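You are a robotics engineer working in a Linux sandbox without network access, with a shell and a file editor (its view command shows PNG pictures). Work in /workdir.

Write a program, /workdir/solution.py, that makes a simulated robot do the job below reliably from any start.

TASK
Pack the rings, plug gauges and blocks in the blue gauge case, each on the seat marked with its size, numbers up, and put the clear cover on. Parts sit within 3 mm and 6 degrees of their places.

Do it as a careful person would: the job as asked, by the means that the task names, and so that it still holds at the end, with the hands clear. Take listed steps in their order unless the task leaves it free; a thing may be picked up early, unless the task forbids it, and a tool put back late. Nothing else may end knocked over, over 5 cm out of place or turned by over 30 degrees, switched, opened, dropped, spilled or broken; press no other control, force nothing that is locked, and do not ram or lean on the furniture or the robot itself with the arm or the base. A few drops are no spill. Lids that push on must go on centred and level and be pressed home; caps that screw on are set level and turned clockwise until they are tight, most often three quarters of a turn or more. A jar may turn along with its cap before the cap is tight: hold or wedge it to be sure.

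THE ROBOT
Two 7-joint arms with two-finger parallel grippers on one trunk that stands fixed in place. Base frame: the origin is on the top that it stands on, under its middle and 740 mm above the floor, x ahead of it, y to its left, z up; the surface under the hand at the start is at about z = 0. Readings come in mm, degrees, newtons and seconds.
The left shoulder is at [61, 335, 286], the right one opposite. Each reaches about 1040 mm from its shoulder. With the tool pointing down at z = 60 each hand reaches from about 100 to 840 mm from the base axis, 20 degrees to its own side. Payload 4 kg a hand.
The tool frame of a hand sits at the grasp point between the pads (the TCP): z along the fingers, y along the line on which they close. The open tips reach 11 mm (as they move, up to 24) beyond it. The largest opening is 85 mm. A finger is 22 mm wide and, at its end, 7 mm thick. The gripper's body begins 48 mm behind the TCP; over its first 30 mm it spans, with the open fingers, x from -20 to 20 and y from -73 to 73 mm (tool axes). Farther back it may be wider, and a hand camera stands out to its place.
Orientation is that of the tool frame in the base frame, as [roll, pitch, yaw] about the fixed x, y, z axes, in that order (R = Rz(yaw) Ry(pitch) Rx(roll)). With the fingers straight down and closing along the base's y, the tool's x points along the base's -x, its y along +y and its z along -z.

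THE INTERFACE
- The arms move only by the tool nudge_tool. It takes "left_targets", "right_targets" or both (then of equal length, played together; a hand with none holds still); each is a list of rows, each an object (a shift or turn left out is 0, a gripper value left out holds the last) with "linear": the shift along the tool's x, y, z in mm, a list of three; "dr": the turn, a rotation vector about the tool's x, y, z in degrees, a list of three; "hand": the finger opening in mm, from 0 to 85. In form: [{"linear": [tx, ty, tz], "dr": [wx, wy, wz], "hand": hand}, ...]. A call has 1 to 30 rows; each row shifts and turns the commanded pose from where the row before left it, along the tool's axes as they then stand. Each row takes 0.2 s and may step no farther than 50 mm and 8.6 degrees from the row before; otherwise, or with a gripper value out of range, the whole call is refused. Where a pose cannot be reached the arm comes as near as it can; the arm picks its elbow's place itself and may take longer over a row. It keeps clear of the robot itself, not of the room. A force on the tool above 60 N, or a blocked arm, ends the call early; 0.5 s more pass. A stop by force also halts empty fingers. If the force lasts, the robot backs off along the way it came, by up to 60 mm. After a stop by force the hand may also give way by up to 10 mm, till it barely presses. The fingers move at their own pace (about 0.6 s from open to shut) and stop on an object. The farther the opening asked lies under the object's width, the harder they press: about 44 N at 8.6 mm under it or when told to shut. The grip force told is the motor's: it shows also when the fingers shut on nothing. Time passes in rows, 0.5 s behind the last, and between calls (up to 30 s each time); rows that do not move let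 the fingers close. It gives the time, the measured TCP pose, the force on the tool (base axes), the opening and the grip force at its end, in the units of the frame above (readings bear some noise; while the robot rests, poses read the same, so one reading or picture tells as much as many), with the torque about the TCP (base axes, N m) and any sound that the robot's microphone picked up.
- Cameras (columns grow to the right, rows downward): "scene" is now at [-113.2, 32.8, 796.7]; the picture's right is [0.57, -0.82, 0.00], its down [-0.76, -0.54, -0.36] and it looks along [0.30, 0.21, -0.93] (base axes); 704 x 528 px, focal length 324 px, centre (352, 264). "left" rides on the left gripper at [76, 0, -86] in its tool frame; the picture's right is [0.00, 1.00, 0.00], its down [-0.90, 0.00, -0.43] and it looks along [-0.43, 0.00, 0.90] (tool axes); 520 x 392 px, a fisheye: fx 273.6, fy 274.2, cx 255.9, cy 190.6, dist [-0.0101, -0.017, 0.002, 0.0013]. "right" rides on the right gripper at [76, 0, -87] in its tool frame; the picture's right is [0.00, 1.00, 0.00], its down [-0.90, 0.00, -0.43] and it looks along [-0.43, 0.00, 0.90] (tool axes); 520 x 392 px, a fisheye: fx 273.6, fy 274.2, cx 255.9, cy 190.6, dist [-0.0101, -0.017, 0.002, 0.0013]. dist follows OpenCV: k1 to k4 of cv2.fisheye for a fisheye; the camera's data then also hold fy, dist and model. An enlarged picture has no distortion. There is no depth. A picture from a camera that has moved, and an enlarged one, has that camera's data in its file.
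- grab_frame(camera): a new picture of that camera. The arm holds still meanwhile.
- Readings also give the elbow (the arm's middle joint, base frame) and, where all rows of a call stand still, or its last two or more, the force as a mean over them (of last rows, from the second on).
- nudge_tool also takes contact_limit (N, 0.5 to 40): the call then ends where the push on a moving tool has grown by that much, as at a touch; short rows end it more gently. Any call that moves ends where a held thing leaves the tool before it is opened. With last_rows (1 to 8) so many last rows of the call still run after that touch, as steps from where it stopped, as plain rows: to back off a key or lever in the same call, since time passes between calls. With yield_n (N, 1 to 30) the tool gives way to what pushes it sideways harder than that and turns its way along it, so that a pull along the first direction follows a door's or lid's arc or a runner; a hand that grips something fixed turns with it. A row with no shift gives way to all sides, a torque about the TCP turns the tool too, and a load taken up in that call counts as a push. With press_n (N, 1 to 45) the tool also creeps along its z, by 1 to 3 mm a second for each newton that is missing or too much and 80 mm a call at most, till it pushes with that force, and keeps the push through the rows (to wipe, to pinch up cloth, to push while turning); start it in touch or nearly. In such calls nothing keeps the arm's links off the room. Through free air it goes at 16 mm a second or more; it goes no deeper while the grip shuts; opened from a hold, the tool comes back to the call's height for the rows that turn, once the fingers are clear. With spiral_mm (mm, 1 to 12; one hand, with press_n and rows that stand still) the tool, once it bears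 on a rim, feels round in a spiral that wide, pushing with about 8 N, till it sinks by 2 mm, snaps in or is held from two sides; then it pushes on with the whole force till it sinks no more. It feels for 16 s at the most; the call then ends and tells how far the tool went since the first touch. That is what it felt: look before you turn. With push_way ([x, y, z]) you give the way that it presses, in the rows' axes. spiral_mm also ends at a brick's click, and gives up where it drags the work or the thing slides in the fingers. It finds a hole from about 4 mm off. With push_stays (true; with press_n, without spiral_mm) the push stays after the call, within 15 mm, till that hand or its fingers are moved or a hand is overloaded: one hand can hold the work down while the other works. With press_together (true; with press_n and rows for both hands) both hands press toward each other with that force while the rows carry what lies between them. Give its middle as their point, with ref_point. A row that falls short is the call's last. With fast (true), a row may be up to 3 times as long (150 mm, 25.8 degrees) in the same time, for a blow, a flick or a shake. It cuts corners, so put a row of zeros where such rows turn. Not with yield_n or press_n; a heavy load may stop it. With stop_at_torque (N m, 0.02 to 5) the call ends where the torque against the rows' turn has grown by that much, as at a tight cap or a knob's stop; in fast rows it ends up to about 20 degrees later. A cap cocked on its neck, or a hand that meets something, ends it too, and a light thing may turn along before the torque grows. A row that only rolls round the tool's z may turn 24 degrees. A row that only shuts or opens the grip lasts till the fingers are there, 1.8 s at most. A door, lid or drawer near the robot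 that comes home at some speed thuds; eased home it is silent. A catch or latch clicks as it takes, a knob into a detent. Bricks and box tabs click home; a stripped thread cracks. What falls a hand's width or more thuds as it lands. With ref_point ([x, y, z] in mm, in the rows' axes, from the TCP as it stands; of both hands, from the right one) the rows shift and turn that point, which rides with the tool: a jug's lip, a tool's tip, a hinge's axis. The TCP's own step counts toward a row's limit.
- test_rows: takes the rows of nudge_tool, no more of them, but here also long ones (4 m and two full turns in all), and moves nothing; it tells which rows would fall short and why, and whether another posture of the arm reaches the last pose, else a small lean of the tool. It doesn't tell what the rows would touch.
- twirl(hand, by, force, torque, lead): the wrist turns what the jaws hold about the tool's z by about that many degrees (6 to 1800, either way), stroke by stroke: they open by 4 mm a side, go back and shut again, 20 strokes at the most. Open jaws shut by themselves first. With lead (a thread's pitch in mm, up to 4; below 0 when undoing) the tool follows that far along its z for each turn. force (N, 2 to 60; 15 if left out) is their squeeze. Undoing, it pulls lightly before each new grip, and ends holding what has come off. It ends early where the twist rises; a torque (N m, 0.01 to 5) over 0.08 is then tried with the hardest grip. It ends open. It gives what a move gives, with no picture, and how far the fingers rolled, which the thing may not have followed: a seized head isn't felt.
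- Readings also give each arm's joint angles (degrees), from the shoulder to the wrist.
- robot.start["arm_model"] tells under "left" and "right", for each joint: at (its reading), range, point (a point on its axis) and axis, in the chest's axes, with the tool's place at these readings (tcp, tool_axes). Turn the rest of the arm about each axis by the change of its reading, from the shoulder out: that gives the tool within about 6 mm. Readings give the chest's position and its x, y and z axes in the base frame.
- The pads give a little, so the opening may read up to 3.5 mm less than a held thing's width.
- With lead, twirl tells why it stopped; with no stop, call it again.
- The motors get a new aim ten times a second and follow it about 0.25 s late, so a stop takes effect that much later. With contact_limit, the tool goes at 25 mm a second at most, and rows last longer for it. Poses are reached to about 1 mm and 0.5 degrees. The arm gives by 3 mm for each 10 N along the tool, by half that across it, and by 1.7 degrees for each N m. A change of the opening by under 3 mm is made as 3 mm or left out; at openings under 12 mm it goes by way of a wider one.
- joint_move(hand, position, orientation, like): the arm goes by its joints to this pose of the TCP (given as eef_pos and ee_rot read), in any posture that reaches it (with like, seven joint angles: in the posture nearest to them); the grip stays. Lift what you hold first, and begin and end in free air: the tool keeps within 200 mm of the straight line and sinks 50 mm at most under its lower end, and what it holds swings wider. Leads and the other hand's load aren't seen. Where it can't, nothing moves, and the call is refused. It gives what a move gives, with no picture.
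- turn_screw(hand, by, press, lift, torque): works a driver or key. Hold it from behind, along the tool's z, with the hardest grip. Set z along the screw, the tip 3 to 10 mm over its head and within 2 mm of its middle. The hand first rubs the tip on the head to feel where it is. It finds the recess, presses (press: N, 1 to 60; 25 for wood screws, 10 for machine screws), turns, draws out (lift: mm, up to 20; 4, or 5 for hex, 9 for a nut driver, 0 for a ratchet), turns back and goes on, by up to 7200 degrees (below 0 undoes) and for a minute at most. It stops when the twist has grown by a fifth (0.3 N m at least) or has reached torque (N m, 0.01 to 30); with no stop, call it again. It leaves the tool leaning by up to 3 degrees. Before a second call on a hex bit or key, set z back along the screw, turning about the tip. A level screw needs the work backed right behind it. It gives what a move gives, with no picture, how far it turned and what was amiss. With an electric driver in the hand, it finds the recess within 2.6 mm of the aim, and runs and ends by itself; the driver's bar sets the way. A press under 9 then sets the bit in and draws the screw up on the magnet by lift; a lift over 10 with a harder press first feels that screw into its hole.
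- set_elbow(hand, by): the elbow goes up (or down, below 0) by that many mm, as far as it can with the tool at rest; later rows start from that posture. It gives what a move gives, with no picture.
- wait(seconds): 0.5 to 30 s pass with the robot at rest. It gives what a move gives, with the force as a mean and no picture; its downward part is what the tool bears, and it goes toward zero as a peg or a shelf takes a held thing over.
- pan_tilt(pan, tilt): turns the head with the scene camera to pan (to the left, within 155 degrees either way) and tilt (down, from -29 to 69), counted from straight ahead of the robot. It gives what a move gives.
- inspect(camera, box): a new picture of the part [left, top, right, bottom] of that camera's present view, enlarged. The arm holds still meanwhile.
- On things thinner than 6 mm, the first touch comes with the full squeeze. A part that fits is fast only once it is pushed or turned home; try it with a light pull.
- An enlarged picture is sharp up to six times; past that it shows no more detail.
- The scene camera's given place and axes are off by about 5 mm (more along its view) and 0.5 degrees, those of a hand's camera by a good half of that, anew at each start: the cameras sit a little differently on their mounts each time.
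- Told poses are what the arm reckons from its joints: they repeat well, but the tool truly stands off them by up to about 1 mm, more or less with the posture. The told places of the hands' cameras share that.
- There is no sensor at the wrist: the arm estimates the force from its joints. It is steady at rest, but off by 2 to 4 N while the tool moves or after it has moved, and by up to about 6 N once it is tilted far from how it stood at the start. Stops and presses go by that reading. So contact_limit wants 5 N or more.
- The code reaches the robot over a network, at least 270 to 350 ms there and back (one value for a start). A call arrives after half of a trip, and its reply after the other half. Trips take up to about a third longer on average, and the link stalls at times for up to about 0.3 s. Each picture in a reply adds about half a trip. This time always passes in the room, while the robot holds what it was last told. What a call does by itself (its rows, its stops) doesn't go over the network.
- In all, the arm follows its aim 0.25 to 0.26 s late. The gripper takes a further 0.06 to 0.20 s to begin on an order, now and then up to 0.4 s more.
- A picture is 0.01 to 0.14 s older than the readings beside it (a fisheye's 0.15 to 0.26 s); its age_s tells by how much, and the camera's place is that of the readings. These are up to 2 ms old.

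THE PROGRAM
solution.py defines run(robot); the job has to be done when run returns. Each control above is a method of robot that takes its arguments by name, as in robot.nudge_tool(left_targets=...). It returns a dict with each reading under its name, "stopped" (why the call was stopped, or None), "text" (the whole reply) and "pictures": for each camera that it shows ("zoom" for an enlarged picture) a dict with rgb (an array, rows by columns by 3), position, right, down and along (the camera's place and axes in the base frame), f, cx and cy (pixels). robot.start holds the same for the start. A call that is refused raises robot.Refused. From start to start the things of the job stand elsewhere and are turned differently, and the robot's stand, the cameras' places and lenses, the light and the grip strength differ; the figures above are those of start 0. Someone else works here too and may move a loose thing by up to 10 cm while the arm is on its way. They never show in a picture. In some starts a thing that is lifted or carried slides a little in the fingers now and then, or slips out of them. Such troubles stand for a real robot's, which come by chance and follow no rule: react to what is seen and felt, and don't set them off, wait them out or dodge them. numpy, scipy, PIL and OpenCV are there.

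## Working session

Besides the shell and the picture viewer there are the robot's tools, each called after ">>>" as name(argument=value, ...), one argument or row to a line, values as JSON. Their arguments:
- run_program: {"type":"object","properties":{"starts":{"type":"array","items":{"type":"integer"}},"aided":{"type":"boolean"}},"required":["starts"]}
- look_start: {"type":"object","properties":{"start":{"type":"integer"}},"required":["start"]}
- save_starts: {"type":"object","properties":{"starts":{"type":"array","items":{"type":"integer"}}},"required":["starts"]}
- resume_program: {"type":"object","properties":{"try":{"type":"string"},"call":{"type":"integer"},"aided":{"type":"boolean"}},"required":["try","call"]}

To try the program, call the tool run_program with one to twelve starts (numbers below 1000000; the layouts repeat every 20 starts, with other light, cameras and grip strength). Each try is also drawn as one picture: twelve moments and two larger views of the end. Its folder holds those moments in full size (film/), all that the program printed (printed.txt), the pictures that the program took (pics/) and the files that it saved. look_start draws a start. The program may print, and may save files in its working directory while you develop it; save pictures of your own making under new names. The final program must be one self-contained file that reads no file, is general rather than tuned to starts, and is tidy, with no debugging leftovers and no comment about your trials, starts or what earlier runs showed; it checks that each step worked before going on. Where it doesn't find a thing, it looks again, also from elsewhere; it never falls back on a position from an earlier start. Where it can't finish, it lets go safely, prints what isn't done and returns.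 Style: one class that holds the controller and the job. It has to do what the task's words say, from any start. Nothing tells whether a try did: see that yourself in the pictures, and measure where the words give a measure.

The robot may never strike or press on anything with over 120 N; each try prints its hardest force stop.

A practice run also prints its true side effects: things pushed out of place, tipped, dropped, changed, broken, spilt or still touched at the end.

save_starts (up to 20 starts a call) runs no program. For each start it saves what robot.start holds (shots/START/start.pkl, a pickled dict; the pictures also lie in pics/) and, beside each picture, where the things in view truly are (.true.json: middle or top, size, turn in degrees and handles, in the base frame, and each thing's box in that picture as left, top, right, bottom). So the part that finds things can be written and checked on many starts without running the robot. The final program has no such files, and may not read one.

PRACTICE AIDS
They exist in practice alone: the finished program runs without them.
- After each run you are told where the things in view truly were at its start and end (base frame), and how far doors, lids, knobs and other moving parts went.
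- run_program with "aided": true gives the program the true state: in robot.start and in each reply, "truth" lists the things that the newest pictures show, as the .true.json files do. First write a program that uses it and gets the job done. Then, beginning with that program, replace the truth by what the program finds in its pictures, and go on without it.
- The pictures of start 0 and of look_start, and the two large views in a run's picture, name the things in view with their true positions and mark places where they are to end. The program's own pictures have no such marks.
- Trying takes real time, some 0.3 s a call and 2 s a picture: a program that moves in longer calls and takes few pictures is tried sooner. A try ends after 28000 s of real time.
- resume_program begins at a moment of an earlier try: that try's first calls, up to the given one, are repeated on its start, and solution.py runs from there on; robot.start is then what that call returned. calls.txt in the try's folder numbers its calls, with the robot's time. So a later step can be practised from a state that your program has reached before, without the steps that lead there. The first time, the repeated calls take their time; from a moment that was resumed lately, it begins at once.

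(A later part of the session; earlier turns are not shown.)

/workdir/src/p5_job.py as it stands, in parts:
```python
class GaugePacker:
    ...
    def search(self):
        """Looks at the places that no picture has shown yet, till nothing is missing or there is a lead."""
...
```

```bash
cd /workdir; sed -n 461,920p src/p5_job.py
```

```text
                for middles in ([point], self.hiding_places(thing)) if views and len(middles))
        found = next((t for t in fits if t and t.score > 0.6), None)
        if found is None:
            self.dismissed.append(thing)
            return
        if abs(bottom_of(found)) < 3:
            found.pose[2, 3] -= bottom_of(found)
        if thing.state == "suspect" and found.size is None and norm(middle_of(found) - middle_of(thing)) < 4:
            found.size = thing.size
        found.doubt, found.setbacks = 1.5, thing.setbacks
        self.current = found
        self.things = [t for t in self.things if t.kind != found.kind or norm(middle_of(t) - middle_of(found)) > 14] + [found]
        if found.kind in ("ring", "block"):
            self.find_number(found)
        if found.kind == "cover" or found.size in self.free_sizes(found.kind):
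            offsets = [apart(found.pose, seat) for seat in likenesses(found.kind, self.seat_of(found))]
            if lean(found.pose) < 1 and any(distance < 2.5 and angle < 8 for distance, angle in offsets):
                found.state = "packed"

    # ------------------------------------------------------------ planning

    def seat_of(self, thing):
        if thing.kind == "cover":
            return self.case().pose @ shift(z=BASE_TOP)
        sizes = self.free_sizes(thing.kind)
        return self.case().pose @ shift(*SEATS[thing.kind, thing.size if thing.size in sizes else sizes[0]])

    def free_spots(self, thing, attitude):
        """Poses in that attitude for the thing at two clear places on the table that both arms reach with ease."""
        x, y = np.meshgrid(np.arange(220, 580, 20), np.arange(-300, 301, 20))
        spots, obstacles = np.c_[x.ravel(), y.ravel(), np.full(x.size, 10.0)], self.obstacles(thing)
        room = clearance(spots, obstacles, 190 if thing.kind == "cover" else 100)
        merit = room - 0.08 * norm(spots[:, :2] - [390, 0], axis=1)
        first = spots[merit.argmax()]
        second = spots[np.where(norm(spots - first, axis=1) > 120, merit, -np.inf).argmax()]
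        poses = np.array([shift(*spot[:2]) @ turn(z=yaw) @ attitude for spot in (first, second) for yaw in range(0, 360, 15)])
        gaps = clearance(apply(poses, skin_of(thing)), obstacles, 15).min(1)
        poses = poses[gaps == gaps.max()]
        return poses if lean(attitude) < 1 else self.handiest(thing, poses)

    def handiest(self, thing, poses):
        """Those of the poses from which the thing is easiest to take again and turn further toward upright."""
        lying = changed(thing, pose=poses[0])
        better = [attitude for attitude in attitudes(thing) if lean(attitude) < lean(poses[0]) - 45][-1]
        costs = np.full(len(poses), np.inf)
        for grip in turning_grips(lying, better)[:8]:
            alike = poses @ inv(poses[0]) @ grip.poses[0]
            for total, _, _ in self.pick_options(thing, changed(grip, poses=alike)).values():
                costs = np.minimum(costs, grip.cost + total)
        return poses[costs <= costs.min() + 3]

    def effort(self, hand, joints):
        """A small cost for the time that it takes to get that arm into these postures."""
        return abs(joints - self.joints(hand)).max(1) / 250 + 1.5 * (self.hand not in (None, hand)) + (hand not in self.mounts)

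    def reach_cost(self, hand, ways, obstacles):
        costs, joints = arm_cost(self.arms[hand], ways, obstacles)
        for other, pose in self.barred:
            if other == hand:
                alike = norm(rotation_vector(inv(pose) @ ways[:, 0]), axis=1) < 12
                costs[alike & (norm(ways[:, 0, :3, 3] - pose[:3, 3], axis=1) < 20)] = np.inf
        return costs, joints

    def pick_options(self, thing, grip):
        """For each hand: the cost of each way to take the thing with this grip, with the joints and the opening."""
        obstacles = self.obstacles(thing)
        if thing.state == "measured":  # it may lie against other things, and the cover over the packed parts
            others = [t for t in self.things if t is not thing and (thing.kind, t.state) != ("cover", "packed")]
            obstacles = TRUNK + placed(np.eye(4), shapes(others), -2)
        ways = (grip.poses @ grip.pose)[:, None] @ np.array([shift(z=-d) for d in (0, 20, CLOSE_BY, 90, STAND_OFF)])
        openings = grip.width + np.array([18, 9])
        costs = np.array([hand_cost(ways, opening, obstacles, [TABLE]) for opening in openings]) + [[0], [0.7]]
        lifts = shift(z=lift_of(thing)) @ ways[:, :4] @ inv(grip.pose)
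        gaps = clearance(apply(lifts, skin_of(thing)), obstacles, 15).min((1, 2))
        resting = clearance(apply(thing.pose, skin_of(thing)), obstacles, 15).min()
        common = costs.min(0) + np.where(gaps < min(4, resting - 1), np.inf, 0)
        options = {}
        for hand in HANDS if np.isfinite(common).any() else ():
            reach, joints = self.reach_cost(hand, ways, obstacles)
            there = np.array([self.is_near(hand, pose) for pose in ways[:, -1]])
            total = common + reach + np.where(there, 0, 0.8 + self.effort(hand, joints))
            if np.isfinite(total).any():
                options[hand] = total, joints, openings[costs.argmin(0)]
        return options

    def place_options(self, thing, goals, grip_pose, width, hand):
        """The cost of setting the thing down in each of these poses with that hand, and its joints at the hover."""
        obstacles, ground = self.obstacles(thing), [TABLE]
        if bottom_of(changed(thing, pose=goals[0])) > 5:
            case = shapes([self.case()], 0)
            posts = [s for s in case[2:] if norm((s.pose - goals[0])[:2, 3]) > 5]
            obstacles, ground = self.obstacles(thing, self.case()) + posts, ground + case[:2]
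        ways = np.array([shift(z=height) for height in (0, 20, 45, HOVER)]) @ (goals @ grip_pose)[:, None]
        reach, joints = self.reach_cost(hand, ways, obstacles)
        return hand_cost(ways, width + 10, obstacles, ground) + reach, joints

    def best_plan(self, thing, grips, goals, limit):
        """The cheapest way to bring the thing to one of the goals, with grips that cost no more than the limit."""
        plans = []
        for grip in grips:
            if grip.cost > min([plan.cost for plan in plans], default=limit) or len(plans) > 15:
                break
            if clearance(apply(grip.pose, self.cargo(grip.width + 9)), solids_of(thing.kind, thing.size), 10).min() < 2:
                continue
            for hand, (costs, joints, openings) in self.pick_options(thing, grip).items():
                end_costs, end_joints = self.place_options(thing, goals, grip.pose, grip.width, hand)
                totals = grip.cost + costs[:, None] + end_costs + abs(joints[:, None, 6] - end_joints[:, 6]) / 400
                pick, place = np.unravel_index(totals.argmin(), totals.shape)
                if np.isfinite(totals.min()):
                    plans.append(Record(cost=totals.min(), hand=hand, grip=grip, pose=grip.poses[pick], joints=joints[pick],
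                                        opening=openings[pick], goal=goals[place]))
        return min(plans, key=lambda plan: plan.cost, default=None)

    def courses(self, thing):
        """Grips for the thing and poses to bring it to, the most useful first, each with whether these are its seat."""
        if stands_on_table(thing) if thing.kind == "cover" else lean(thing.pose) < 1:
            yield seating_grips(thing), likenesses(thing.kind, self.seat_of(thing)), True
        if thing.kind == "cover" or lean(thing.pose) < 1:
            yield seating_grips(thing), self.free_spots(thing, np.eye(4)), False
        for attitude in attitudes(thing) if thing.kind in PARTS else ():
            if lean(attitude) < lean(thing.pose) + 45:
                yield turning_grips(thing, attitude), self.free_spots(thing, attitude), False

    def plan(self, thing):
        """How to get the thing to its seat, or else to lie so that this is easier; None if there is no way."""
        for grips, goals, direct in self.courses(thing):
            for _ in range(8):
                plan = self.best_plan(thing, grips, goals, 4 if direct else np.inf)
                if plan is None:
                    break
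                plan.direct = direct
                if self.hand not in (None, plan.hand) or all(
                        self.can_reach(plan.hand, pose @ plan.grip.pose, plan.opening) for pose in (plan.pose, plan.goal)):
                    return plan
        return None

    # ------------------------------------------------------------ taking

    def follow(self, thing, view):
        """The thing as the view shows it, even if it has been moved."""
        before = list(self.things)
        self.take_stock(view)
        if not among(thing, self.things):
            fresh = [t for t in self.all_of(thing.kind, "loose") if not among(t, before)]
            if not fresh:
                raise RuntimeError(f"the {thing.kind} is no longer where it was")
            self.current = thing = min(fresh, key=lambda t: norm(middle_of(t) - middle_of(thing)))
        if settle(self.view_for(thing, view), thing, 6).score < 0.5:
            raise RuntimeError(f"the {thing.kind} does not lie as it seemed to")
        return thing

    def identify(self, thing):
        """Looks at the number of an upright part; tells whether the thing is fit to be taken."""
        if thing.kind == "cover" or lean(thing.pose) > 1:
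            return True
        if thing.kind == "plug":
            thing.size = self.read_number(thing)
        elif thing.state == "loose" and not self.shows_number(thing):
            raise RuntimeError(f"the {thing.kind} shows no number on top")
        sizes = self.free_sizes(thing.kind)
        if thing.kind == "plug" and len(sizes) == 1:
            thing.size = sizes[0]
        return thing.size in sizes

    def line_up(self, thing):
        """Brings a hand to stand off from the thing, checks what and where it is, and gives the plan for it."""
        checked, viewpoints = False, []
        for _ in range(10):
            plan = self.plan(thing)
            if plan is None:
                view = self.good_look(middle_of(thing), 170, viewpoints) if len(viewpoints) < 2 else None
                if view is None:
                    raise RuntimeError(f"no arm can take the {thing.kind} where it is")
                viewpoints.append(self.tool())
                thing, checked = self.follow(thing, view), False
                continue
            if self.hand != plan.hand or plan.hand not in self.mounts:
                self.use(plan.hand)
                if plan.hand not in self.mounts:
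                    self.calibrate()
                checked = False
                continue
            tool = plan.pose @ plan.grip.pose
            stand_off = tool @ shift(z=-STAND_OFF)
            if checked and self.is_near(self.hand, stand_off):
                return thing, plan
            checked = False
            if self.travel(stand_off, plan.joints, plan.opening, [tool]):
                thing = self.follow(thing, self.look())
                checked = self.identify(thing)
            if not checked:
                self.barred.append((self.hand, tool))
        raise RuntimeError(f"could not line up on the {thing.kind}")

    def take(self, thing):
        """Grips and lifts the thing; tells whether it can go straight to its seat."""
        thing, plan = self.line_up(thing)
        thing.pose = plan.pose
        tool = plan.pose @ plan.grip.pose
        self.glide([tool @ shift(z=-STAND_OFF), tool @ shift(z=-CLOSE_BY)], plan.opening)
        seen = settle(self.view_for(thing, self.look()), thing, 6)
        if seen.score < (0.3 if thing.state == "measured" else 0.5) or apart(seen.pose, thing.pose)[0] > 5:
            raise RuntimeError(f"the {thing.kind} has moved")
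        if seen.score > 0.5:
            thing.pose = seen.pose
        tool = thing.pose @ plan.grip.pose
        self.glide([tool @ shift(z=8 - CLOSE_BY)])
        if not self.feel(tool, 9):
            raise RuntimeError(f"the fingers met something on their way round the {thing.kind}")
        self.set_fingers(0)
        if not -4.5 < self.opening() - plan.grip.width < 2:
            raise RuntimeError(f"the fingers did not close on the {thing.kind}")
        self.forget(thing)
        self.load = Record(thing=thing, hand=self.hand, width=plan.grip.width, pose=inv(self.tool()) @ thing.pose)
        self.load.pose[1, 3] = inv(plan.grip.pose)[1, 3]  # the pads have centred it
        lifted = shift(z=lift_of(thing)) @ self.aims[self.hand]
        self.glide([lifted, lifted @ shift(z=-60)], step=25)
        return plan.direct

    # ------------------------------------------------------------ setting down

    def carry(self, goals):
        """Brings the load to hover over one of the goals and gives that one, or None if the arm cannot do it."""
        grip = inv(self.load.pose)
        for _ in range(5):
            costs, joints = self.place_options(self.load.thing, goals, grip, self.load.width, self.hand)
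            best = (costs + self.effort(self.hand, joints)).argmin()
            if not np.isfinite(costs[best]):
                break
            tool = goals[best] @ grip
            if self.travel(shift(z=HOVER) @ tool, joints[best], onward=[tool]):
                return goals[best]
            self.barred.append((self.hand, tool))
        return None

    def check_load(self, view):
        """Finds how the load sits in the fingers now: they give sideways, and it may have slid or swung."""
        tool, view = self.tool(), self.view_for(self.load.thing, view)
        thing, axes = changed(self.load.thing, pose=tool @ self.load.pose), turn(z=heading(tool))
        swing = 1.0 if thing.kind == "cover" else LOCKED
        seen = fit([view], thing, [0.4, 1.5, 0.7, swing, swing, swing], 3, axes)
        for spread in ([0.4, 1.5, 8, swing, swing, swing], [2, 1.5, 4, swing, 6, swing]):
            if seen.score < 0.7:
                other = fit([view], thing, spread, 12, axes)
                seen = other if other.score > max(0.6, seen.score + 0.15) else seen
        if seen.score > 0.4:
            self.load.pose = inv(tool) @ seen.pose
        return seen

    def locate_case(self, view):
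        """The case's pose as the view shows it."""
        case = self.case()
        spread = 1 + case.doubt
        seen = fit([self.view_for(case, view)], case, [spread, spread, 0.5, LOCKED, LOCKED, spread / 4], 2 * spread)
        if seen.score < (0.3 if labels_seen(seen) > 1 else 0.6) and seen.seen > 20:
            case.doubt = 20
            raise RuntimeError("the case has been moved")
        self.move_case(seen.pose, 0.5)
        return seen.pose

    def aim_at(self, seat):
        """From a new picture: the tool's pose when the load sits at that seat, given in the case's frame."""
        view = self.look()
        self.check_load(view)
        return self.locate_case(view) @ seat @ inv(self.load.pose)

    def insert(self, seat):
        """Lowers the load into the seat that it hovers over; gives its pose there, and whether it slid in freely."""
        kind, seat = self.load.thing.kind, inv(self.case().pose) @ seat
        depth, home = ENGAGEMENT[kind], shift(z=-4 if kind == "cover" else -1.5)
        hover = self.aims[self.hand]
        for attempt in range(5):
            if attempt:
                self.glide([shift(z=(hover - self.aims[self.hand])[2, 3]) @ self.aims[self.hand]], step=25)
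            tool = self.aim_at(seat)
            self.glide([shift(z=depth + 30) @ tool], step=25)
            self.glide([shift(z=depth + 5) @ tool], step=13)
            tool = self.aim_at(seat)
            lag = self.aims[self.hand] @ inv(self.tool())
            probe = turn(z=90 * attempt) @ shift(x=0.9 * bool(attempt)) @ turn(z=-90 * attempt)
            self.play(steps_along(self.aims[self.hand], [probe @ lag @ shift(z=depth + 3) @ tool], 13, 4))
            for force in (10, 20):
                self.feel(shift(z=(home @ tool - self.tool())[2, 3]) @ self.aims[self.hand], force, 3)
                sunk = depth - (self.tool() - tool)[2, 3]
                if sunk > 0.75 * depth:
                    return self.case().pose @ seat, (attempt, force) == (0, 10)
                if sunk < 0.5:
                    break
        raise RuntimeError(f"the {kind} does not go into its seat")

    def let_go(self, pose, state):
        """Opens the fingers round the load, which rests at that pose, and draws the hand up."""
        thing, width, self.load = self.load.thing, self.load.width, None
        thing.pose, thing.state, thing.doubt = pose, state, 1.5
        self.things.append(thing)
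        self.set_fingers(width + 10)
        self.glide([shift(z=HOVER) @ self.aims[self.hand]], step=25)
        return thing

    def set_aside(self):
        """Sets the load on a clear place of the table, as nearly upright as the grip allows."""
        thing = self.load.thing
        spots = (self.carry(self.free_spots(thing, attitude)) for attitude in attitudes(thing))
        spot = next((spot for spot in spots if spot is not None), None)
        if spot is None:
            raise RuntimeError(f"found no place to set the {thing.kind} down")
        if lean(spot) < 1:
            self.check_load(self.look())
        tool = spot @ inv(self.load.pose)
        self.glide([shift(z=15) @ tool], step=25)
        self.feel(shift(z=-3) @ tool, 8, 3)
        self.let_go(spot, "loose" if lean(spot) < 1 else "measured" if thing.kind == "block" else "suspect")

    def hindrance(self, thing):
        """The part next to a thing that no hand has been able to get at, or None."""
        points = apply(thing.pose, skin_of(thing))
        parts = [t for t in self.certain() if t.kind in PARTS and t is not thing and thing.kind in PARTS]
        gaps = [clearance(points, shapes([t], 0)).min() - 0.3 * HEIGHT[t.kind] + 20 * t.setbacks for t in parts]
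        if thing.setbacks and min(gaps, default=np.inf) < 35 and self.plan(thing) is None:
            return parts[np.argmin(gaps)]
        return None

    def pack(self, thing):
        """Takes the thing to its seat, or at least makes that easier."""
        neighbour = self.hindrance(thing)
        if neighbour:
            self.current, neighbour.state = neighbour, "measured"
        direct = self.take(self.current) and not neighbour
        thing = self.load.thing
        seat = self.carry(likenesses(thing.kind, self.seat_of(thing))) if direct else None
        if seat is None:
            self.set_aside()
            return
        seat, freely = self.insert(seat)
        self.let_go(seat, "suspect")
        if thing.kind == "block" and not freely:  # it may have tipped on the pocket's rim, so it is measured first
            return
        if not self.shows_seated(self.look(), thing):
            raise RuntimeError(f"the {thing.kind} does not sit in its seat")
        thing.state, self.barred = "packed", []

    def shows_seated(self, view, thing):
        seen = fit([self.view_for(thing, view)], thing, [3, 3, 0.5, LOCKED, LOCKED, 2], 5)
        return seen.score > 0.5 and apart(seen.pose, thing.pose)[0] < (2.8 if thing.kind == "cover" else 1.7)

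    def check_seats(self):
        """Looks into the case from up to three sides, till it has seen each part in its seat; tells whether it has."""
        unsure, viewpoints = self.in_state("packed"), []
        while unsure and len(viewpoints) < 3:
            if not self.vantage(point_of(self.case().pose, z=INSERT_TOP), 170, self.mounts, viewpoints):
                raise RuntimeError("no hand can look into the case")
            viewpoints.append(self.tool())
            view = self.look()
            self.locate_case(view)
            unsure = [t for t in unsure if not self.shows_seated(view, t)]
        for thing in unsure:
            thing.state = "suspect"
        return not unsure

    # ------------------------------------------------------------ the job

    def to_do(self):
        """The things that are next in line: the parts, and the cover once every seat is filled."""
        def rank(thing):
            if thing.state in UNSURE:
                return thing.setbacks // 4, 0, 0, norm(middle_of(thing)[:2] - self.mishap)
            shoulder = (60, 330 * SIDE.get(self.hand, 0))
            stage = 1 if thing.state == "measured" else 2
            return thing.setbacks // 4, stage, (*PARTS, "cover").index(thing.kind), norm(thing.pose[:2, 3] - shoulder)

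        kinds = [kind for kind in PARTS if self.free_sizes(kind)] or ["cover"]
        waiting = [t for t in self.things if t.state in UNSURE or (t.kind in kinds and t.state != "packed")]
        return sorted(waiting if self.all_of("case") else [], key=rank)

    def next_thing(self):
        """The thing to deal with next, after a search if something has gone missing; None if there is none."""
        missing = self.missing()
        self.things = [t for t in self.things if t.state not in UNSURE or t.kind in missing]
        if not self.in_state(*UNSURE) and (missing - self.not_found or not self.to_do()):
            self.survey()
            self.search()
            if not self.in_state(*UNSURE):
                self.not_found = self.missing()
        return next(iter(self.to_do()), None)

    def recover(self):
        """After a setback: notes where a lost load fell, frees the hand, backs it off and looks again."""
        if self.has_slipped():
            lost, hand, self.load = self.load.thing, self.load.hand, None
            lost.pose, lost.state, lost.doubt = shift(*point_of(self.tool(hand), z=15)[:2]), "suspect", 20
            self.things.append(lost)
            self.mishap = lost.pose[:2, 3]
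        if self.hand is None:
            return
        if not self.load:
            self.set_fingers(np.clip(self.opening() + 8, 30, 85))
        aim, height = self.aims[self.hand], self.tool()[2, 3]
        if height < 170:
            self.glide([shift(z=190 - height) @ aim if self.load else aim @ shift(z=height - 190)], step=25)
        if not self.load:
            self.take_stock(self.look())
        if any(case.doubt >= 20 for case in self.all_of("case")):
            self.survey()
        elif self.current and self.current.setbacks in (2, 4, 6):  # begin afresh from a plain posture
            self.barred = []
            self.park()

    def step(self):
        """Deals with one thing; tells whether there may be more to do."""
        if self.load:
            self.use(self.load.hand)
            self.set_aside()
        self.current = None
        thing = self.current = self.next_thing()
        if thing is None:
            return False
        if thing.state in UNSURE:
            self.pin_down(thing)
        elif thing.kind != "cover" or not stands_on_table(thing) or self.check_seats():
            self.pack(thing)
        return not self.all_of("cover", "packed")

    def withdraw(self):
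        """Lowers whatever is still held till it rests, lets go of it and takes the hand away."""
        if self.load and not self.has_slipped():
            self.use(self.load.hand)
            self.feel(shift(z=-self.tool()[2, 3]) @ self.aims[self.hand], 8)
            self.let_go(self.tool() @ self.load.pose, "suspect")
        self.load = None
        if self.hand:
            self.park()

    def run(self):
        troubled = False
        for _ in range(70):
            try:
                if troubled:
                    self.recover()
                troubled = False
                if not self.step():
                    break
            except (RuntimeError, self.robot.Refused) as setback:
                print(f"Trying again: {setback}.")
                troubled = True
                if self.current and self.current.state != "packed":
                    self.current.state = "suspect"
                    self.current.setbacks += not self.has_slipped()
                    self.mishap = middle_of(self.current)[:2]
        try:
            self.withdraw()
        except (RuntimeError, self.robot.Refused) as setback:
            print(f"The hand stays where it is: {setback}.")
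        left = [f"{kind} {size}" for kind in PARTS for size in self.free_sizes(kind)]
        left += [] if self.all_of("cover", "packed") else ["the cover"]
        print("Not done: " + ", ".join(left) if left else "All gauges are packed and the cover is on.")


def run(robot):
    GaugePacker(robot).run()
```

```bash
cd /workdir; cat dev/tail.py; cat dev/dg.sh; cat dev/dh.sh; dev/dh.sh 021_start72 | head -120
```

```text
# ======================= development logging =======================
import pickle, time, traceback


def brief(pose):
    return f"{np.round(pose[:3, 3], 1).tolist()} r{np.round(rotation_vector(pose), 1).tolist()}"


class Dev(GaugePacker):
    def __init__(self, robot):
        super().__init__(robot)
        self.log, self.truth, self.file = [], [], open("dev.txt", "w")
        JOB[:] = [self]
        self.keep("start", {}, robot.start)

    def say(self, *a):
        print(f"[{len(self.log) - 1} {self.readings['clock']:.0f}s]", *a, file=self.file, flush=True)

    def keep(self, name, args, reply):
        slim = dict(reply)
        slim["pictures"] = {k: {a: b for a, b in p.items() if a != "rgb"} for k, p in (reply.get("pictures") or {}).items()}
        self.log.append((name, args, slim))

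    def call(self, name, **a):
        try:
            r = super().call(name, **a)
        except self.robot.Refused as e:
            self.log.append((name, a, str(e)))
            self.say("REFUSED", name, e)
            raise
        self.keep(name, a, r)
        if r.get("truth"):
            self.truth = r["truth"]
            if self.load and name == "nudge_tool":
                self.watch()
        if r.get("stopped"):
            self.say("  stopped:", r["stopped"][8:70], np.round(self.tool()[:3, 3], 1))
        if name == "test_rows" and "every row" not in r["text"]:
            self.say("  test:", r["text"][:230].replace("\n", " "))
        if name == "joint_move":
            self.say("  joint_move", np.round(a["like"]), np.round(self.joints()))
        if "sound" in r.get("text", "").lower() or "thud" in r.get("text", ""):
            self.say("  SOUND", [l for l in r["text"].split("\n") if "ound" in l or "thud" in l])
        return r

    def watch(self):
        t = self.nearest(self.load.thing, self.tool() @ self.load.pose)
        if t:
            now = np.r_[apply(inv(self.tool()), [t["centre"]])[0], t["tilt"]]
            old = getattr(self.load, "true", now)
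            if norm(now[:3] - old[:3]) > 2.2 or abs(now[3] - old[3]) > 2:
                self.say("  TRUE SLIDE", np.round(now - old, 1), "w", self.opening(), t["centre"], t["tilt"], t["yaw"], "tool", np.round(self.tool()[:3, 3]))
                old = now
            self.load.true = old

    def nearest(self, thing, pose):
        name = {"ring": "setting ring", "plug": "plug gauge", "block": "length block", "cover": "dust cover", "case": "gauge case"}[thing.kind]
        mid = point_of(pose, z={"case": 24}.get(thing.kind) or HEIGHT[thing.kind] / 2)
        return min((t for t in self.truth if t["name"] == name), key=lambda t: norm(t["centre"] - mid), default=None)

    def true_of(self, thing, pose):
        name = {"ring": "setting ring", "plug": "plug gauge", "block": "length block", "cover": "dust cover", "case": "gauge case"}[thing.kind]
        mid = point_of(pose, z={"case": 24}.get(thing.kind) or HEIGHT[thing.kind] / 2)
        c = [t for t in self.truth if t["name"] == name]
        if not c:
            return ""
        t = min(c, key=lambda t: norm(t["centre"] - mid))
        return f"TRUE-EST {np.round(t['centre'] - mid, 1).tolist()} tilt {t['tilt']} (est {lean(pose):.1f})" + (
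            f" dyaw {(t['yaw'] - heading(pose) + 90) % 180 - 90:.1f}" if thing.kind in ("block", "cover", "case") else "")

    def list(self):
        return " ".join(f"{t.kind[:2]}{t.size or ''}{dict(loose='', glimpsed='?', suspect='!', measured='=')[t.state]}({t.pose[0, 3]:.0f},{t.pose[1, 3]:.0f}{',%.0f' % t.pose[2, 3] if abs(t.pose[2, 3]) > 1 else ''}{' lean%.0f' % lean(t.pose) if lean(t.pose) > 1 else ''})" for t in self.things if t.state != "packed")

    def survey(self):
        super().survey(); self.say("survey", self.list())

    def search(self):
        n = len(self.log); super().search()
        if len(self.log) > n: self.say("search", self.list())

    def pin_down(self, thing):
        self.say("== PIN", thing.kind, thing.size, thing.state, np.round(middle_of(thing)))
        super().pin_down(thing)
        t = self.current
        self.say("  PINNED " + (f"{t.kind} {t.size} {t.state} s{t.score:.2f} n{t.seen} {np.round(t.pose[:3, 3])} {self.true_of(t, t.pose)}" if t is not thing else "dismissed; " + self.list()))

    def shows_number(self, thing):
        r = super().shows_number(thing)
        if not r or thing.state != "loose": self.say("  number", r, f"lean {lean(thing.pose):.0f}")
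        return r

    def set_aside(self):
        t = self.load.thing
        super().set_aside(); self.look()
        self.say("  ASIDE", t.state, np.round(t.pose[:3, 3]), self.true_of(t, t.pose))

    def routes(self, goal, joints, opening, raised):
        if raised: self.say("  raised", raised)
        return super().routes(goal, joints, opening, raised)

    def calibrate(self):
        super().calibrate(); self.say("calibrated", self.hand, brief(self.mounts[self.hand]), "case", brief(self.case().pose), list(self.numbers))

    def line_up(self, thing):
        self.say("==", thing.kind, thing.size, thing.state, np.round(thing.pose[:3, 3]))
        thing, p = super().line_up(thing)
        self.say(f"lined up {thing.kind} {thing.size} {p.hand} tilt {180 - lean(p.pose @ p.grip.pose):.0f}>{180 - lean(p.goal @ p.grip.pose):.0f} w{p.grip.width} to {lean(p.goal):.0f} cost {p.cost:.1f} direct {p.direct}", np.round(thing.pose[:3, 3], 1), self.true_of(thing, thing.pose), np.round(self.joints()))
        return thing, p

    def read_number(self, plug):
        r = super().read_number(plug); self.say("  read", r); return r

    def plan(self, thing):
        r = super().plan(thing)
        if r is None: self.say("  NO PLAN", thing.kind, thing.doubt)
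        return r

    def check_load(self, view):
        old = self.load.pose.copy()
        r = super().check_load(view)
        now = inv(self.tool()) @ r.pose
        self.say(f"  held s{r.score:.2f} n{r.seen} w{self.opening():.1f} d", np.round((now - old)[:3, 3], 1), np.round(rotation_vector(now @ inv(old)), 1), self.true_of(r, r.pose))
        return r

    def insert(self, seat):
        r, freely = super().insert(seat)
        self.say("  inserted; foot-seat", np.round((self.tool() @ self.load.pose)[:3, 3] - r[:3, 3], 1), "seat shift", np.round(r[:3, 3] - seat[:3, 3], 1), "F", self.readings[self.hand + "_wrist_force"])
        if not freely: self.say("  PUSHED")
        return r, freely

    def pack(self, thing):
        super().pack(thing)
        t = self.things[-1]
        if t.state == "packed": self.say("  done", t.kind, t.size, self.true_of(t, t.pose))

    def step(self):
        try:
            return super().step()
        except RuntimeError as e:
            self.say("SETBACK", e); raise

    def recover(self):
        super().recover(); self.say("recovered", self.list())
        self.count = getattr(self, "count", 0) + 1
        if self.count >= MOST_SETBACKS: raise ValueError("too many setbacks")


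MOST_SETBACKS = 14
plain_fit = fit


def fit(views, thing, *a, **k):
    import sys
    r = plain_fit(views, thing, *a, **k)
    f = sys._getframe(1)
    who = f.f_code.co_name if f.f_code.co_name != "settle" else f.f_back.f_code.co_name
    if who in ("locate_case", "shows_seated", "take", "follow") and JOB:
        JOB[0].say(f"  fit {who} {r.kind} s{r.score:.2f} n{r.seen} labels {(r.marks[0][:, 6] > 1).sum() // 2} moved", brief(inv(thing.pose) @ r.pose))
    return r


JOB = []
plain_ink = inkiness


def inkiness(view, thing):
    r = plain_ink(view, thing)
    JOB[0].say(f"  fit ink {thing.kind} {r:.2f}")
    return r


plain_lies = however_it_lies


def however_it_lies(views, *a):
    r = plain_lies(views, *a)
    JOB[0].say(f"  lies s{r.score:.2f} n{r.seen} lean {lean(r.pose):.0f} bottom {bottom_of(r):.1f}" if r else "  lies none")
    return r


def run(robot):
    job, t0 = KLASS(robot), time.time()
    try:
        job.run()
    except Exception:
        job.say(traceback.format_exc()); print(traceback.format_exc()[-150:])
    job.say(f"end; real {time.time() - t0:.0f}s cpu {time.process_time():.0f}s")
    pickle.dump(job.log, open("log.pkl", "wb"))


KLASS = Dev
#!/bin/bash
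grep -vE "fit |held |  test:|REFUSED|raised|inserted|  read |stopped: in row . \(.* hand\): the force|calibrated|joint_move|\] == [a-z]|TRUE SLIDE" runs/$1/dev.txt | sed -E 's/TRUE-EST/T-E/; s/ \[ *-?[0-9]+\. [^]]*\]$/&/; s/  +/ /g; s/dismissed;.*/dismissed/; s/(lined up.*direct [A-Za-z]+).*/\1/; s/ [0-9]+s\]/]/' | awk '{ if ($2=="recovered"||$2=="survey"||$2=="search") { o=$1" "$2; for(i=3;i<=NF;i++) if ($i ~ /[?!=]/) o=o" "$i; print o } else print }' | cut -c1-${2:-130}
#!/bin/bash
dev/dg.sh $1 | tr '\n' '|' | sed 's/|\[[0-9]*\] PINNED dismissed/ X/g; s/|\[[0-9]*\] lies/ lies/g' | tr '|' '\n' | grep -vE "glimpsed.* X$|direct True$|\] done|survey|search|SOUND|SETBACK the [a-z]* slipped" | sed -E 's/ [a-z]+[0-9]*\?\([^)]*\)//g' | cut -c1-125
[76] PUSHED
[78] == PIN block 55 suspect [220. 294. 49.] lies s0.98 n270 lean 0 bottom 29.4
[90] number True lean 0
[90] PINNED block 55 packed s0.98 n270 [220. 295. 29.] T-E [0.1, 0.9, -0.4] tilt 0 (est 0.0) dyaw -0.4
[145] SETBACK the plug does not go into its seat
[146] recovered
[154] ASIDE loose [420. 0. 0.] T-E [23.0, 10.0, -22.0] tilt 90 (est 0.0)
[219] SETBACK the plug is no longer where it was
[223] recovered
[223] == PIN plug 12 glimpsed [461. -6. 51.] lies s0.80 n270 lean 90 bottom 1.0
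[233] PINNED plug None measured s0.80 n270 [414. -2. 9.] T-E [0.4, 0.9, 0.5] tilt 90 (est 90.0)
[241] lined up plug None left tilt 30>60 w17 to 0 cost 6.5 direct False
[255] ASIDE loose [ 440. -120. 0.] T-E [0.0, 1.0, 0.0] tilt 0 (est 0.0)
[416] stopped: in row 10 (left hand): the force on the tool changed by as muc [235.1 248.4 122. ]
[421] end; real 891s cpu 51s
```

```bash
cd /workdir; ls dev; cat dev/t_chain.py; cat dev/t_chain2.py; cat dev/build.sh; ls runs | tail -20
```

```text
base.py
build.sh
cal.pkl
calib0.py
calib1.py
calib2.py
calls.py
cam.py
casemed.npy
col.py
collect.py
dg.sh
dh.sh
ed.py
ends.py
exp_drop.py
fits.py
lib.py
mont.py
pic.py
replay.py
samples.py
side.py
side2.py
slides.py
t_aim.py
t_big.py
t_chain.py
t_chain2.py
t_cov.py
t_cov2.py
t_cov3.py
t_exec.py
t_glim.py
t_held.py
t_hold.py
t_ik.py
t_ins.py
t_lab.py
t_lab2.py
t_lab3.py
t_lead.py
t_odd.py
t_plan.py
t_rescue.py
t_scene.py
t_sight.py
tail.py
v_glim.py
"""cache calibration, close-by and aim views of runs; evaluate the current source's aim against the truth"""
import sys,os,copy; sys.path.insert(0,'/workdir/dev'); from replay import *
import numpy as np
def slim(v):
    v=copy.copy(v); v.tones={}; v.rgb=np.uint8(np.clip(v.rgb/v.gain,0,255).round()); return v
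def cache(run):
    f=f'/tmp/chain_{run}.pkl'
    if os.path.exists(f): return pickle.load(open(f,'rb'))
    os.chdir('/tmp'); G,r,log=load(run,True); out=[]; P=G['GaugePacker']; fit0=G['fit']; cm=G['camera_mount']; cal=[]
    job=G['KLASS'](r); r.upto=min(r.upto,int(os.environ.get('UPTO',9999)))
    def fit(views,thing,*a,**k):
        res=fit0(views,thing,*a,**k); f=sys._getframe(1); who=f.f_code.co_name
        if who=='settle': who=f.f_back.f_code.co_name
        if who=='calibrate' and (res.marks[0][:,6]>1).sum()>=8: cal.append((slim(views[0]),copy.deepcopy(thing)))
        if who=='take': out.append(['take',r.i,job.hand,slim(views[0]),copy.deepcopy(thing),f.f_back.f_locals['plan'].grip.pose,None,job.truth])
        return res
    def camera_mount(views,cases):
        out.append(['cal',r.i,job.hand,cal[-3:]]); return cm(views,cases)
    aim,look,setf=P.aim_at,P.look,P.set_fingers; last=[]
    def lk(self,*a,**k):
        v=look(self,*a,**k); last[:]=[v]; return v
    def set_fingers(self,o):
        setf(self,o)
        if o==0: [e for e in out if e[0]=='take'][-1][6]=self.tool()
    def aim_at(self,seat,*a):
        st=copy.deepcopy({k:getattr(self,k) for k in('things','load','hand','lenses','arms','aims')}); st['lenses']=None
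        st['readings']={k:v for k,v in self.readings.items() if k!='pictures'}
        try: return aim(self,seat,*a)
        finally: out.append(['aim',r.i,self.hand,st,slim(last[0]),seat,self.truth])
    P.aim_at,P.look,P.set_fingers=aim_at,lk,set_fingers; G['fit']=fit; G['camera_mount']=camera_mount
    try: job.run()
    except (End,ValueError) as e: print(run,e)
    pickle.dump(out,open(f,'wb')); return out
if __name__=='__main__':
    for run in sys.argv[1:]: print(run,len(cache(run)),flush=True)
import sys; sys.path.insert(0,'/workdir/dev')
import lib; from lib import *
import copy,pickle,os
def fat(v,mount):
    v=copy.copy(v); v.rgb=v.rgb.astype(np.float32)*v.gain; v.tones={}; v.pose=v.told@mount; v.accuracy=0.006; return v
def near(truth,kind,mid): return min((t for t in truth if KIND.get(t['name'])==kind),key=lambda t:norm(t['centre']-mid),default=None)
def chain(run):
    ev=pickle.load(open(f'/tmp/chain_{run}.pkl','rb')); mounts={}; rows=[]; load=None; case=None; n=0; casetruth=None
    for e in ev:
        if e[0]=='cal':
            views=[fat(v,np.eye(4)) for v,_ in e[3]]
            cases=[lib.fit([v],t,[20,20,8,1,1,4],25) for v,(_,t) in zip(views,e[3])]
            mounts[e[2]],case=lib.camera_mount(views,cases)
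        elif e[0]=='take':
            _,i,h,v,thing,grip,tool,truth=e
            if tool is None: continue
            seen=lib.settle(fat(v,mounts[h]),thing,6); pose=seen.pose if seen.score>0.5 else thing.pose
            load=inv(tool)@pose; load[1,3]=inv(grip)[1,3]; n=0
            mid=point_of(pose,z=HEIGHT[thing.kind]/2); t=near(truth,thing.kind,mid)
            e_take=(t['centre']-mid)@turn(z=heading(tool))[:3,:3] if t else np.zeros(3)
        else:
            _,i,h,st,v,seat,truth=e; n+=1
            if n>2: continue
            g=lib.GaugePacker.__new__(lib.GaugePacker); vars(g).update(st); g.mounts=mounts; v=fat(v,mounts[h]); g.look=lambda *a,**k:v
            g.load.pose=load; g.move_case(case,0.5); kind=g.load.thing.kind
            try: tool=g.aim_at(seat)
            except RuntimeError: continue
            load=g.load.pose; case=g.case().pose
            cs=[t for t in truth_things(truth) if t.kind=='case']; casetruth=cs[0] if cs else casetruth
            mid=point_of(g.tool()@load,z=HEIGHT[kind]/2); tr=near(truth,kind,mid)
            if n==2 and casetruth and tr and tr['tilt']<=1 and norm(tr['centre']-mid)<6:
                R=turn(z=heading(g.tool()))[:3,:3]; C=case[:3,:3]
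                e_part=tr['centre']-mid; e_seat=(casetruth.pose@seat-case@seat)[:3,3]
                rows.append(dict(run=run,kind=kind,size=g.load.thing.size,hand=h,tilt=180-lean(g.tool()),take=e_take,part=e_part@R,seat=e_seat@R,e=(e_part-e_seat)@R,ec=(e_part-e_seat)@C,xy=seat[:2,3],mz=(g.tool()[:3,:3].T@(v.pose-v.told)[:3,3]),tx=C.T@R[:,0],casepose=case,casetruth=casetruth.pose))
    return rows
def report(rows):
    for k in ('block','plug','ring','cover'):
        rs=[r for r in rows if r['kind']==k]; A=lambda n:np.array([r[n] for r in rs])
        print(f'{k:6}',len(rs),'take',A('take')[:,:2].mean(0).round(2),'part',A('part').mean(0).round(2),'seat',A('seat')[:,:2].mean(0).round(2),'ERR',A('e')[:,:2].mean(0).round(2),'sd',A('e')[:,:2].std(0).round(2),'case',A('ec')[:,:2].mean(0).round(2))
    rs=[r for r in rows if r['kind']!='cover']; xy=np.array([r['xy'] for r in rs]); ec=np.array([r['ec'][:2] for r in rs])
    print('outward %',(100*(xy*ec).sum(0)/(xy**2).sum(0)).round(2),'rms',np.sqrt((ec**2).mean()).round(3),'mount',np.mean([r['mz'] for r in rs],0).round(2))
    tx=np.array([r['tx'][:2] for r in rs]); n=len(rs); A=np.zeros((n,2,6)); A[:,:,0]=tx; A[:,:,1]=tx[:,::-1]*[-1,1]; A[:,0,2]=xy[:,0]/100; A[:,1,3]=xy[:,1]/100; A[:,0,4]=1; A[:,1,5]=1
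    c,res=np.linalg.lstsq(A.reshape(-1,6),ec.ravel(),rcond=None)[:2]; print('toolx tooly outx outy cx cy',c.round(2),'resid',np.sqrt(res/2/n).round(3))
if __name__=='__main__':
    runs=sorted(f[11:-4] for f in glob.glob('/tmp/chain_*.pkl') if f[11:14] in sys.argv[1].split(','))
    if len(sys.argv)>2: exec(sys.argv[2],vars(lib))
    rows=sum((chain(r) for r in runs),[]); report(rows); pickle.dump(rows,open('/tmp/rows.pkl','wb'))
#!/bin/bash
cd /workdir
if [ "$1" = final ]; then cat src/p[1-5]_*.py > solution.py; else cat src/p[1-5]_*.py dev/tail.py > solution.py; fi
python3 -m py_compile solution.py && wc -l solution.py
020_start56
020_start57
020_start58
020_start59
020_start60
020_start61
020_start62
020_start63
021_start64
021_start65
021_start66
021_start67
021_start68
021_start69
021_start70
021_start71
021_start72
021_start74
021_start75
021_start80
```

```bash
cd /workdir; grep -nE "^\[(1[0-4][0-9]|15[0-5]) " runs/021_start72/dev.txt | cut -c1-220
```

```text
45:[101 155s]   fit take plug s0.88 n90 labels 0 moved [1.2, -0.4, -0.0] r[-0.0, -0.0, 0.0]
46:[106 162s]   test: left hand would fall short: row 2, 3, 4, 5 (row 2: the arm would meet the robot's body; short by 53.0 mm and 6.0 degrees; another posture of the arm reaches the last pose)
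47:[107 162s]   test: left hand would fall short: row 2, 3, 4, 5 (row 2: the arm would meet the robot's body; short by 56.0 mm and 7.0 degrees; another posture of the arm reaches the last pose)
48:[107 162s]   raised 18
49:[111 171s]   held s0.47 n40 w16.9 d [-0.1  0.  -0.2] [ 0. -0. -0.] TRUE-EST [0.3, 0.0, -0.1] tilt 0 (est 0.4)
50:[111 171s]   fit locate_case case s0.99 n94 labels 5 moved [1.0, 0.1, -0.2] r[0.0, 0.0, -0.0]
51:[114 175s]   held s0.66 n40 w16.9 d [-2.9  0.1  2.2] [ 0.  -5.2 -0. ] TRUE-EST [-0.2, -0.6, 0.2] tilt 0 (est 4.9)
52:[114 175s]   fit locate_case case s0.94 n74 labels 5 moved [0.2, -0.5, 0.1] r[0.0, 0.0, -0.3]
53:[115 177s]   TRUE SLIDE [-0.2 -0.4  0.5  5. ] w 16.9 [167.0, 172.0, 70.0] 5 -137.0 tool [167. 163.  96.]
54:[116 178s]   stopped: in row 4 (left hand): the force on the tool changed by as much [166.7 163.8  92.8]
55:[118 180s]   held s0.61 n40 w16.9 d [0.3 0.3 0.2] [ 0. -0. -0.] TRUE-EST [0.4, -1.0, -0.1] tilt 6 (est 0.3)
56:[118 180s]   fit locate_case case s0.99 n95 labels 5 moved [-0.4, 0.8, -0.3] r[0.0, 0.0, 0.2]
57:[121 183s]   held s0.71 n40 w16.9 d [ 0.  -0.4 -0.1] [ 0. -0. -0.] TRUE-EST [0.3, -0.2, 0.6] tilt 6 (est 0.1)
58:[121 183s]   fit locate_case case s0.96 n71 labels 4 moved [0.3, -0.5, -0.2] r[0.0, 0.0, -0.2]
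59:[123 186s]   stopped: in row 4 (left hand): the force on the tool changed by as much [167.1 164.4  92.4]
60:[124 188s]   TRUE SLIDE [ 0.5  0.2 -0.6  4. ] w 16.9 [167.0, 173.0, 66.0] 9 -137.0 tool [167. 165.  92.]
61:[124 188s]   stopped: in row 4 (left hand): the force on the tool changed by as much [166.9 165.2  92.1]
62:[126 190s]   held s0.64 n40 w16.9 d [-0.4  0.1 -0.6] [ 0. -0. -0.] TRUE-EST [0.4, -0.8, -0.3] tilt 9 (est 0.1)
63:[126 190s]   fit locate_case case s0.99 n95 labels 5 moved [0.0, 0.6, -0.4] r[0.0, 0.0, 0.3]
64:[129 193s]   held s0.74 n40 w16.9 d [-0.1  0.1 -0.3] [-0.  0.  0.] TRUE-EST [0.5, -0.8, 0.1] tilt 9 (est 0.3)
65:[129 193s]   fit locate_case case s0.99 n73 labels 5 moved [-0.0, -0.2, -0.0] r[0.0, 0.0, -0.0]
66:[131 197s]   stopped: in row 4 (left hand): the force on the tool changed by as much [166.8 164.2  92.3]
67:[133 198s]   held s0.65 n40 w16.9 d [0.3 0.1 0.1] [ 0.  0. -0.] TRUE-EST [0.6, -1.0, -0.5] tilt 9 (est 0.2)
68:[133 198s]   fit locate_case case s0.98 n95 labels 5 moved [-0.1, 0.0, -0.3] r[0.0, 0.0, -0.1]
69:[136 202s]   held s0.76 n40 w16.9 d [-0.3 -0.2 -0.4] [-0.  0.  0.] TRUE-EST [0.2, -1.1, -0.0] tilt 9 (est 0.0)
70:[136 202s]   fit locate_case case s0.97 n71 labels 4 moved [0.3, -0.6, -0.1] r[0.0, 0.0, -0.1]
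71:[138 205s]   stopped: in row 4 (left hand): the force on the tool changed by as much [166.9 163.5  92.3]
72:[140 207s]   held s0.68 n40 w16.9 d [0.3 0.1 0.2] [ 0.  0. -0.] TRUE-EST [0.1, -0.5, -0.7] tilt 9 (est 0.1)
73:[140 207s]   fit locate_case case s0.99 n95 labels 5 moved [-0.3, 0.6, -0.5] r[0.0, 0.0, 0.3]
74:[143 210s]   held s0.75 n40 w16.9 d [-0.3 -0.1 -0.4] [-0.  0.  0.] TRUE-EST [0.3, -0.6, -0.2] tilt 9 (est 0.1)
75:[143 210s]   fit locate_case case s0.98 n71 labels 4 moved [0.5, -0.3, -0.0] r[0.0, 0.0, -0.1]
76:[145 214s]   stopped: in row 4 (left hand): the force on the tool changed by as much [167.8 164.3  92.4]
77:[145 214s] SETBACK the plug does not go into its seat
78:[146 215s] recovered ca(235,251) st(130,-16) ri25(-36,189) ri30(278,-11) ri20(302,-109) pl(-66,104) pl20(266,88) pl(290,-170) co(291,541)
79:[149 219s]   held s0.80 n40 w16.9 d [ 0.3 -0.2 -0.1] [0. 0. 0.] TRUE-EST [0.0, -0.0, -0.9] tilt 9 (est 0.3)
80:[151 224s]   stopped: in row 7 (left hand): the force on the tool changed by as much [413.6  -1.6  57.4]
81:[154 227s]   ASIDE loose [420.   0.   0.] TRUE-EST [23.0, 10.0, -22.0] tilt 90 (est 0.0)
82:[154 227s] == plug None loose [-66. 104.   0.]
83:[155 227s]   test: left hand would fall short: row 1 (row 1: the arm would meet the robot's body; short by 191.0 mm and 11.0 degrees; another posture of the arm reaches the last pose)
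```

```bash
cd /workdir; grep -hE "held s" runs/0{18,19,20,21}_*/dev.txt | awk '{print}' | python3 -c "
import sys,re
import numpy as np
n=0
for l in sys.stdin:
    m=re.search(r'held s([\d.]+) n(\d+) w([\d.]+) d \[(.*?)\] \[(.*?)\]',l)
    d=np.array(m.group(4).split(),float); r=np.array(m.group(5).split(),float)
    n+=1
    if abs(r).max()>1.5 or abs(d).max()>3: print(l.strip()[:200])
print(n)
" | head -90
```

```text
[159 228s]   held s0.70 n66 w16.8 d [1.2 1.6 6.7] [-0.   4.4 -0. ] TRUE-EST [-1.2, 0.1, 3.8] tilt 3 (est 4.2)
[229 346s]   held s0.66 n40 w16.8 d [ 5.9  0.  -5.2] [ 0.   4.9 -0. ] TRUE-EST [5.2, -1.4, 1.1] tilt 1 (est 4.7)
[79 131s]   held s0.94 n61 w55.1 d [-3.2 -0.   5.2] [ 0. -0. -0.] TRUE-EST [-0.0, -0.0, 2.1] tilt 2 (est 0.2) dyaw 0.1
[125 182s]   held s1.00 n32 w20.1 d [-0.9 -0.2  0.9] [ 0.  -2.2 -0. ] TRUE-EST [-0.8, 0.4, 1.4] tilt 0 (est 2.4) dyaw 0.4
[242 372s]   held s0.87 n32 w16.7 d [ 2.4  1.1 -2.3] [-0.   2.3  0. ] TRUE-EST [1.9, 2.1, 0.3] tilt 0 (est 2.4)
[444 666s]   held s0.79 n45 w16.7 d [2.9 0.1 9.3] [ 0.  0. -0.] TRUE-EST [0.2, 0.0, 0.1] tilt 0 (est 0.2)
[650 1013s]   held s0.68 n44 w16.9 d [ 3.9  1.5 -5.4] [ 0.   4.8 -0. ] TRUE-EST [1.6, 3.7, -0.6] tilt 1 (est 5.1)
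[279 409s]   held s0.78 n41 w16.7 d [ 0.4 -0.6 19.8] [0. 0. 0.] TRUE-EST [0.5, -0.5, 0.7] tilt 2 (est 0.3)
[424 644s]   held s0.76 n40 w16.7 d [ 3.1 -0.1 -4.7] [-0.   2.2  0. ] TRUE-EST [-0.0, -3.6, -0.3] tilt 0 (est 2.4)
[210 339s]   held s0.79 n43 w19.6 d [ 2.7 -1.3 -2.7] [0.  1.8 0. ] TRUE-EST [-1.9, -3.2, 0.2] tilt 1 (est 2.0)
[422 604s]   held s0.87 n97 w18.0 d [-0.1  0.3  5.8] [-0.   0.9 -0. ] TRUE-EST [0.6, -0.7, -1.3] tilt 1 (est 1.3) dyaw -0.1
[441 639s]   held s0.68 n93 w18.0 d [-0.8  0.4  4.1] [-0.  -1.1  0. ] TRUE-EST [-1.5, 1.8, -2.5] tilt 1 (est 1.3) dyaw -0.1
[189 272s]   held s0.74 n43 w16.8 d [ 3.6 -1.4 -5.3] [-0.   4.1  0. ] TRUE-EST [-1.3, 4.6, 0.9] tilt 1 (est 4.4)
[487 695s]   held s0.97 n104 w18.0 d [ 1.3 -0.9 12.2] [ 0.5  0.6 -0.1] TRUE-EST [-0.2, 0.4, -1.2] tilt 0 (est 0.7) dyaw -0.2
[647 928s]   held s0.93 n107 w18.0 d [ 0.5  1.2 10.4] [-0.4  0.5 -0.1] TRUE-EST [0.7, 2.0, -1.2] tilt 1 (est 0.5) dyaw -0.5
[730 1048s]   held s0.83 n98 w18.0 d [-2.9  0.7  3.6] [-0.2 -0.4 -0. ] TRUE-EST [-1.6, 1.9, -3.0] tilt 0 (est 0.6) dyaw 0.5
[863 1238s]   held s0.76 n93 w18.0 d [-2.1  0.8 -3.6] [-0.3 -1.1  0. ] TRUE-EST [-1.2, 2.1, -2.9] tilt 1 (est 0.7) dyaw -0.3
[880 1261s]   held s0.78 n100 w18.0 d [-0.7 -1.   7.2] [ 0.4 -0.2 -0. ] TRUE-EST [0.2, 1.7, -1.9] tilt 1 (est 0.3) dyaw -0.2
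[966 1381s]   held s0.90 n92 w18.0 d [ 0.7 -0.3  5.8] [ 0.1  0.4 -0. ] TRUE-EST [-1.2, 2.7, -2.4] tilt 0 (est 0.2) dyaw -0.3
[485 688s]   held s0.85 n105 w18.0 d [-0.7  0.7  7. ] [-0.2 -0.3  0. ] TRUE-EST [0.2, -0.7, -2.5] tilt 0 (est 0.2) dyaw 0.0
[928 1311s]   held s0.89 n98 w18.0 d [ 3.4 -0.6 -2.3] [0.9 2.  0.1] TRUE-EST [0.4, 1.0, -1.1] tilt 2 (est 2.1) dyaw 0.2
[274 379s]   held s0.94 n60 w48.4 d [ 2.1 -0.2  4.4] [-0. -0. -0.] TRUE-EST [-0.1, 0.2, 0.3] tilt 0 (est 0.2)
[563 796s]   held s0.87 n103 w18.0 d [-0.6  0.1  6.7] [ 0.1 -0.3  0.1] TRUE-EST [0.6, -0.4, -1.5] tilt 0 (est 0.4) dyaw -0.8
[315 418s]   held s0.83 n100 w18.0 d [-0.4  0.   4.1] [ 0.  -0.2  0.2] TRUE-EST [-0.8, 0.7, -3.1] tilt 0 (est 0.4) dyaw -0.0
[350 470s]   held s0.87 n103 w18.0 d [ 0.3 -0.5  5.6] [0.2 0.1 0.2] TRUE-EST [-0.5, 0.5, -2.5] tilt 0 (est 0.4) dyaw 0.3
[138 210s]   held s0.63 n42 w16.9 d [-2.3  0.1  2.5] [ 0.  -6.4  0.1] TRUE-EST [0.3, 0.4, 0.3] tilt 0 (est 6.2)
[114 175s]   held s0.66 n40 w16.9 d [-2.9  0.1  2.2] [ 0.  -5.2 -0. ] TRUE-EST [-0.2, -0.6, 0.2] tilt 0 (est 4.9)
[197 275s]   held s0.83 n42 w20.1 d [ 3.1  0.2 -4. ] [ 0.   2.9 -0. ] TRUE-EST [-3.3, -1.0, -0.4] tilt 1 (est 2.9)
[321 440s]   held s0.83 n102 w18.2 d [-1.3 -0.3  5. ] [-0.1 -0.6  0.3] TRUE-EST [-0.3, 0.7, -1.3] tilt 0 (est 0.8) dyaw 0.4
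1705
```

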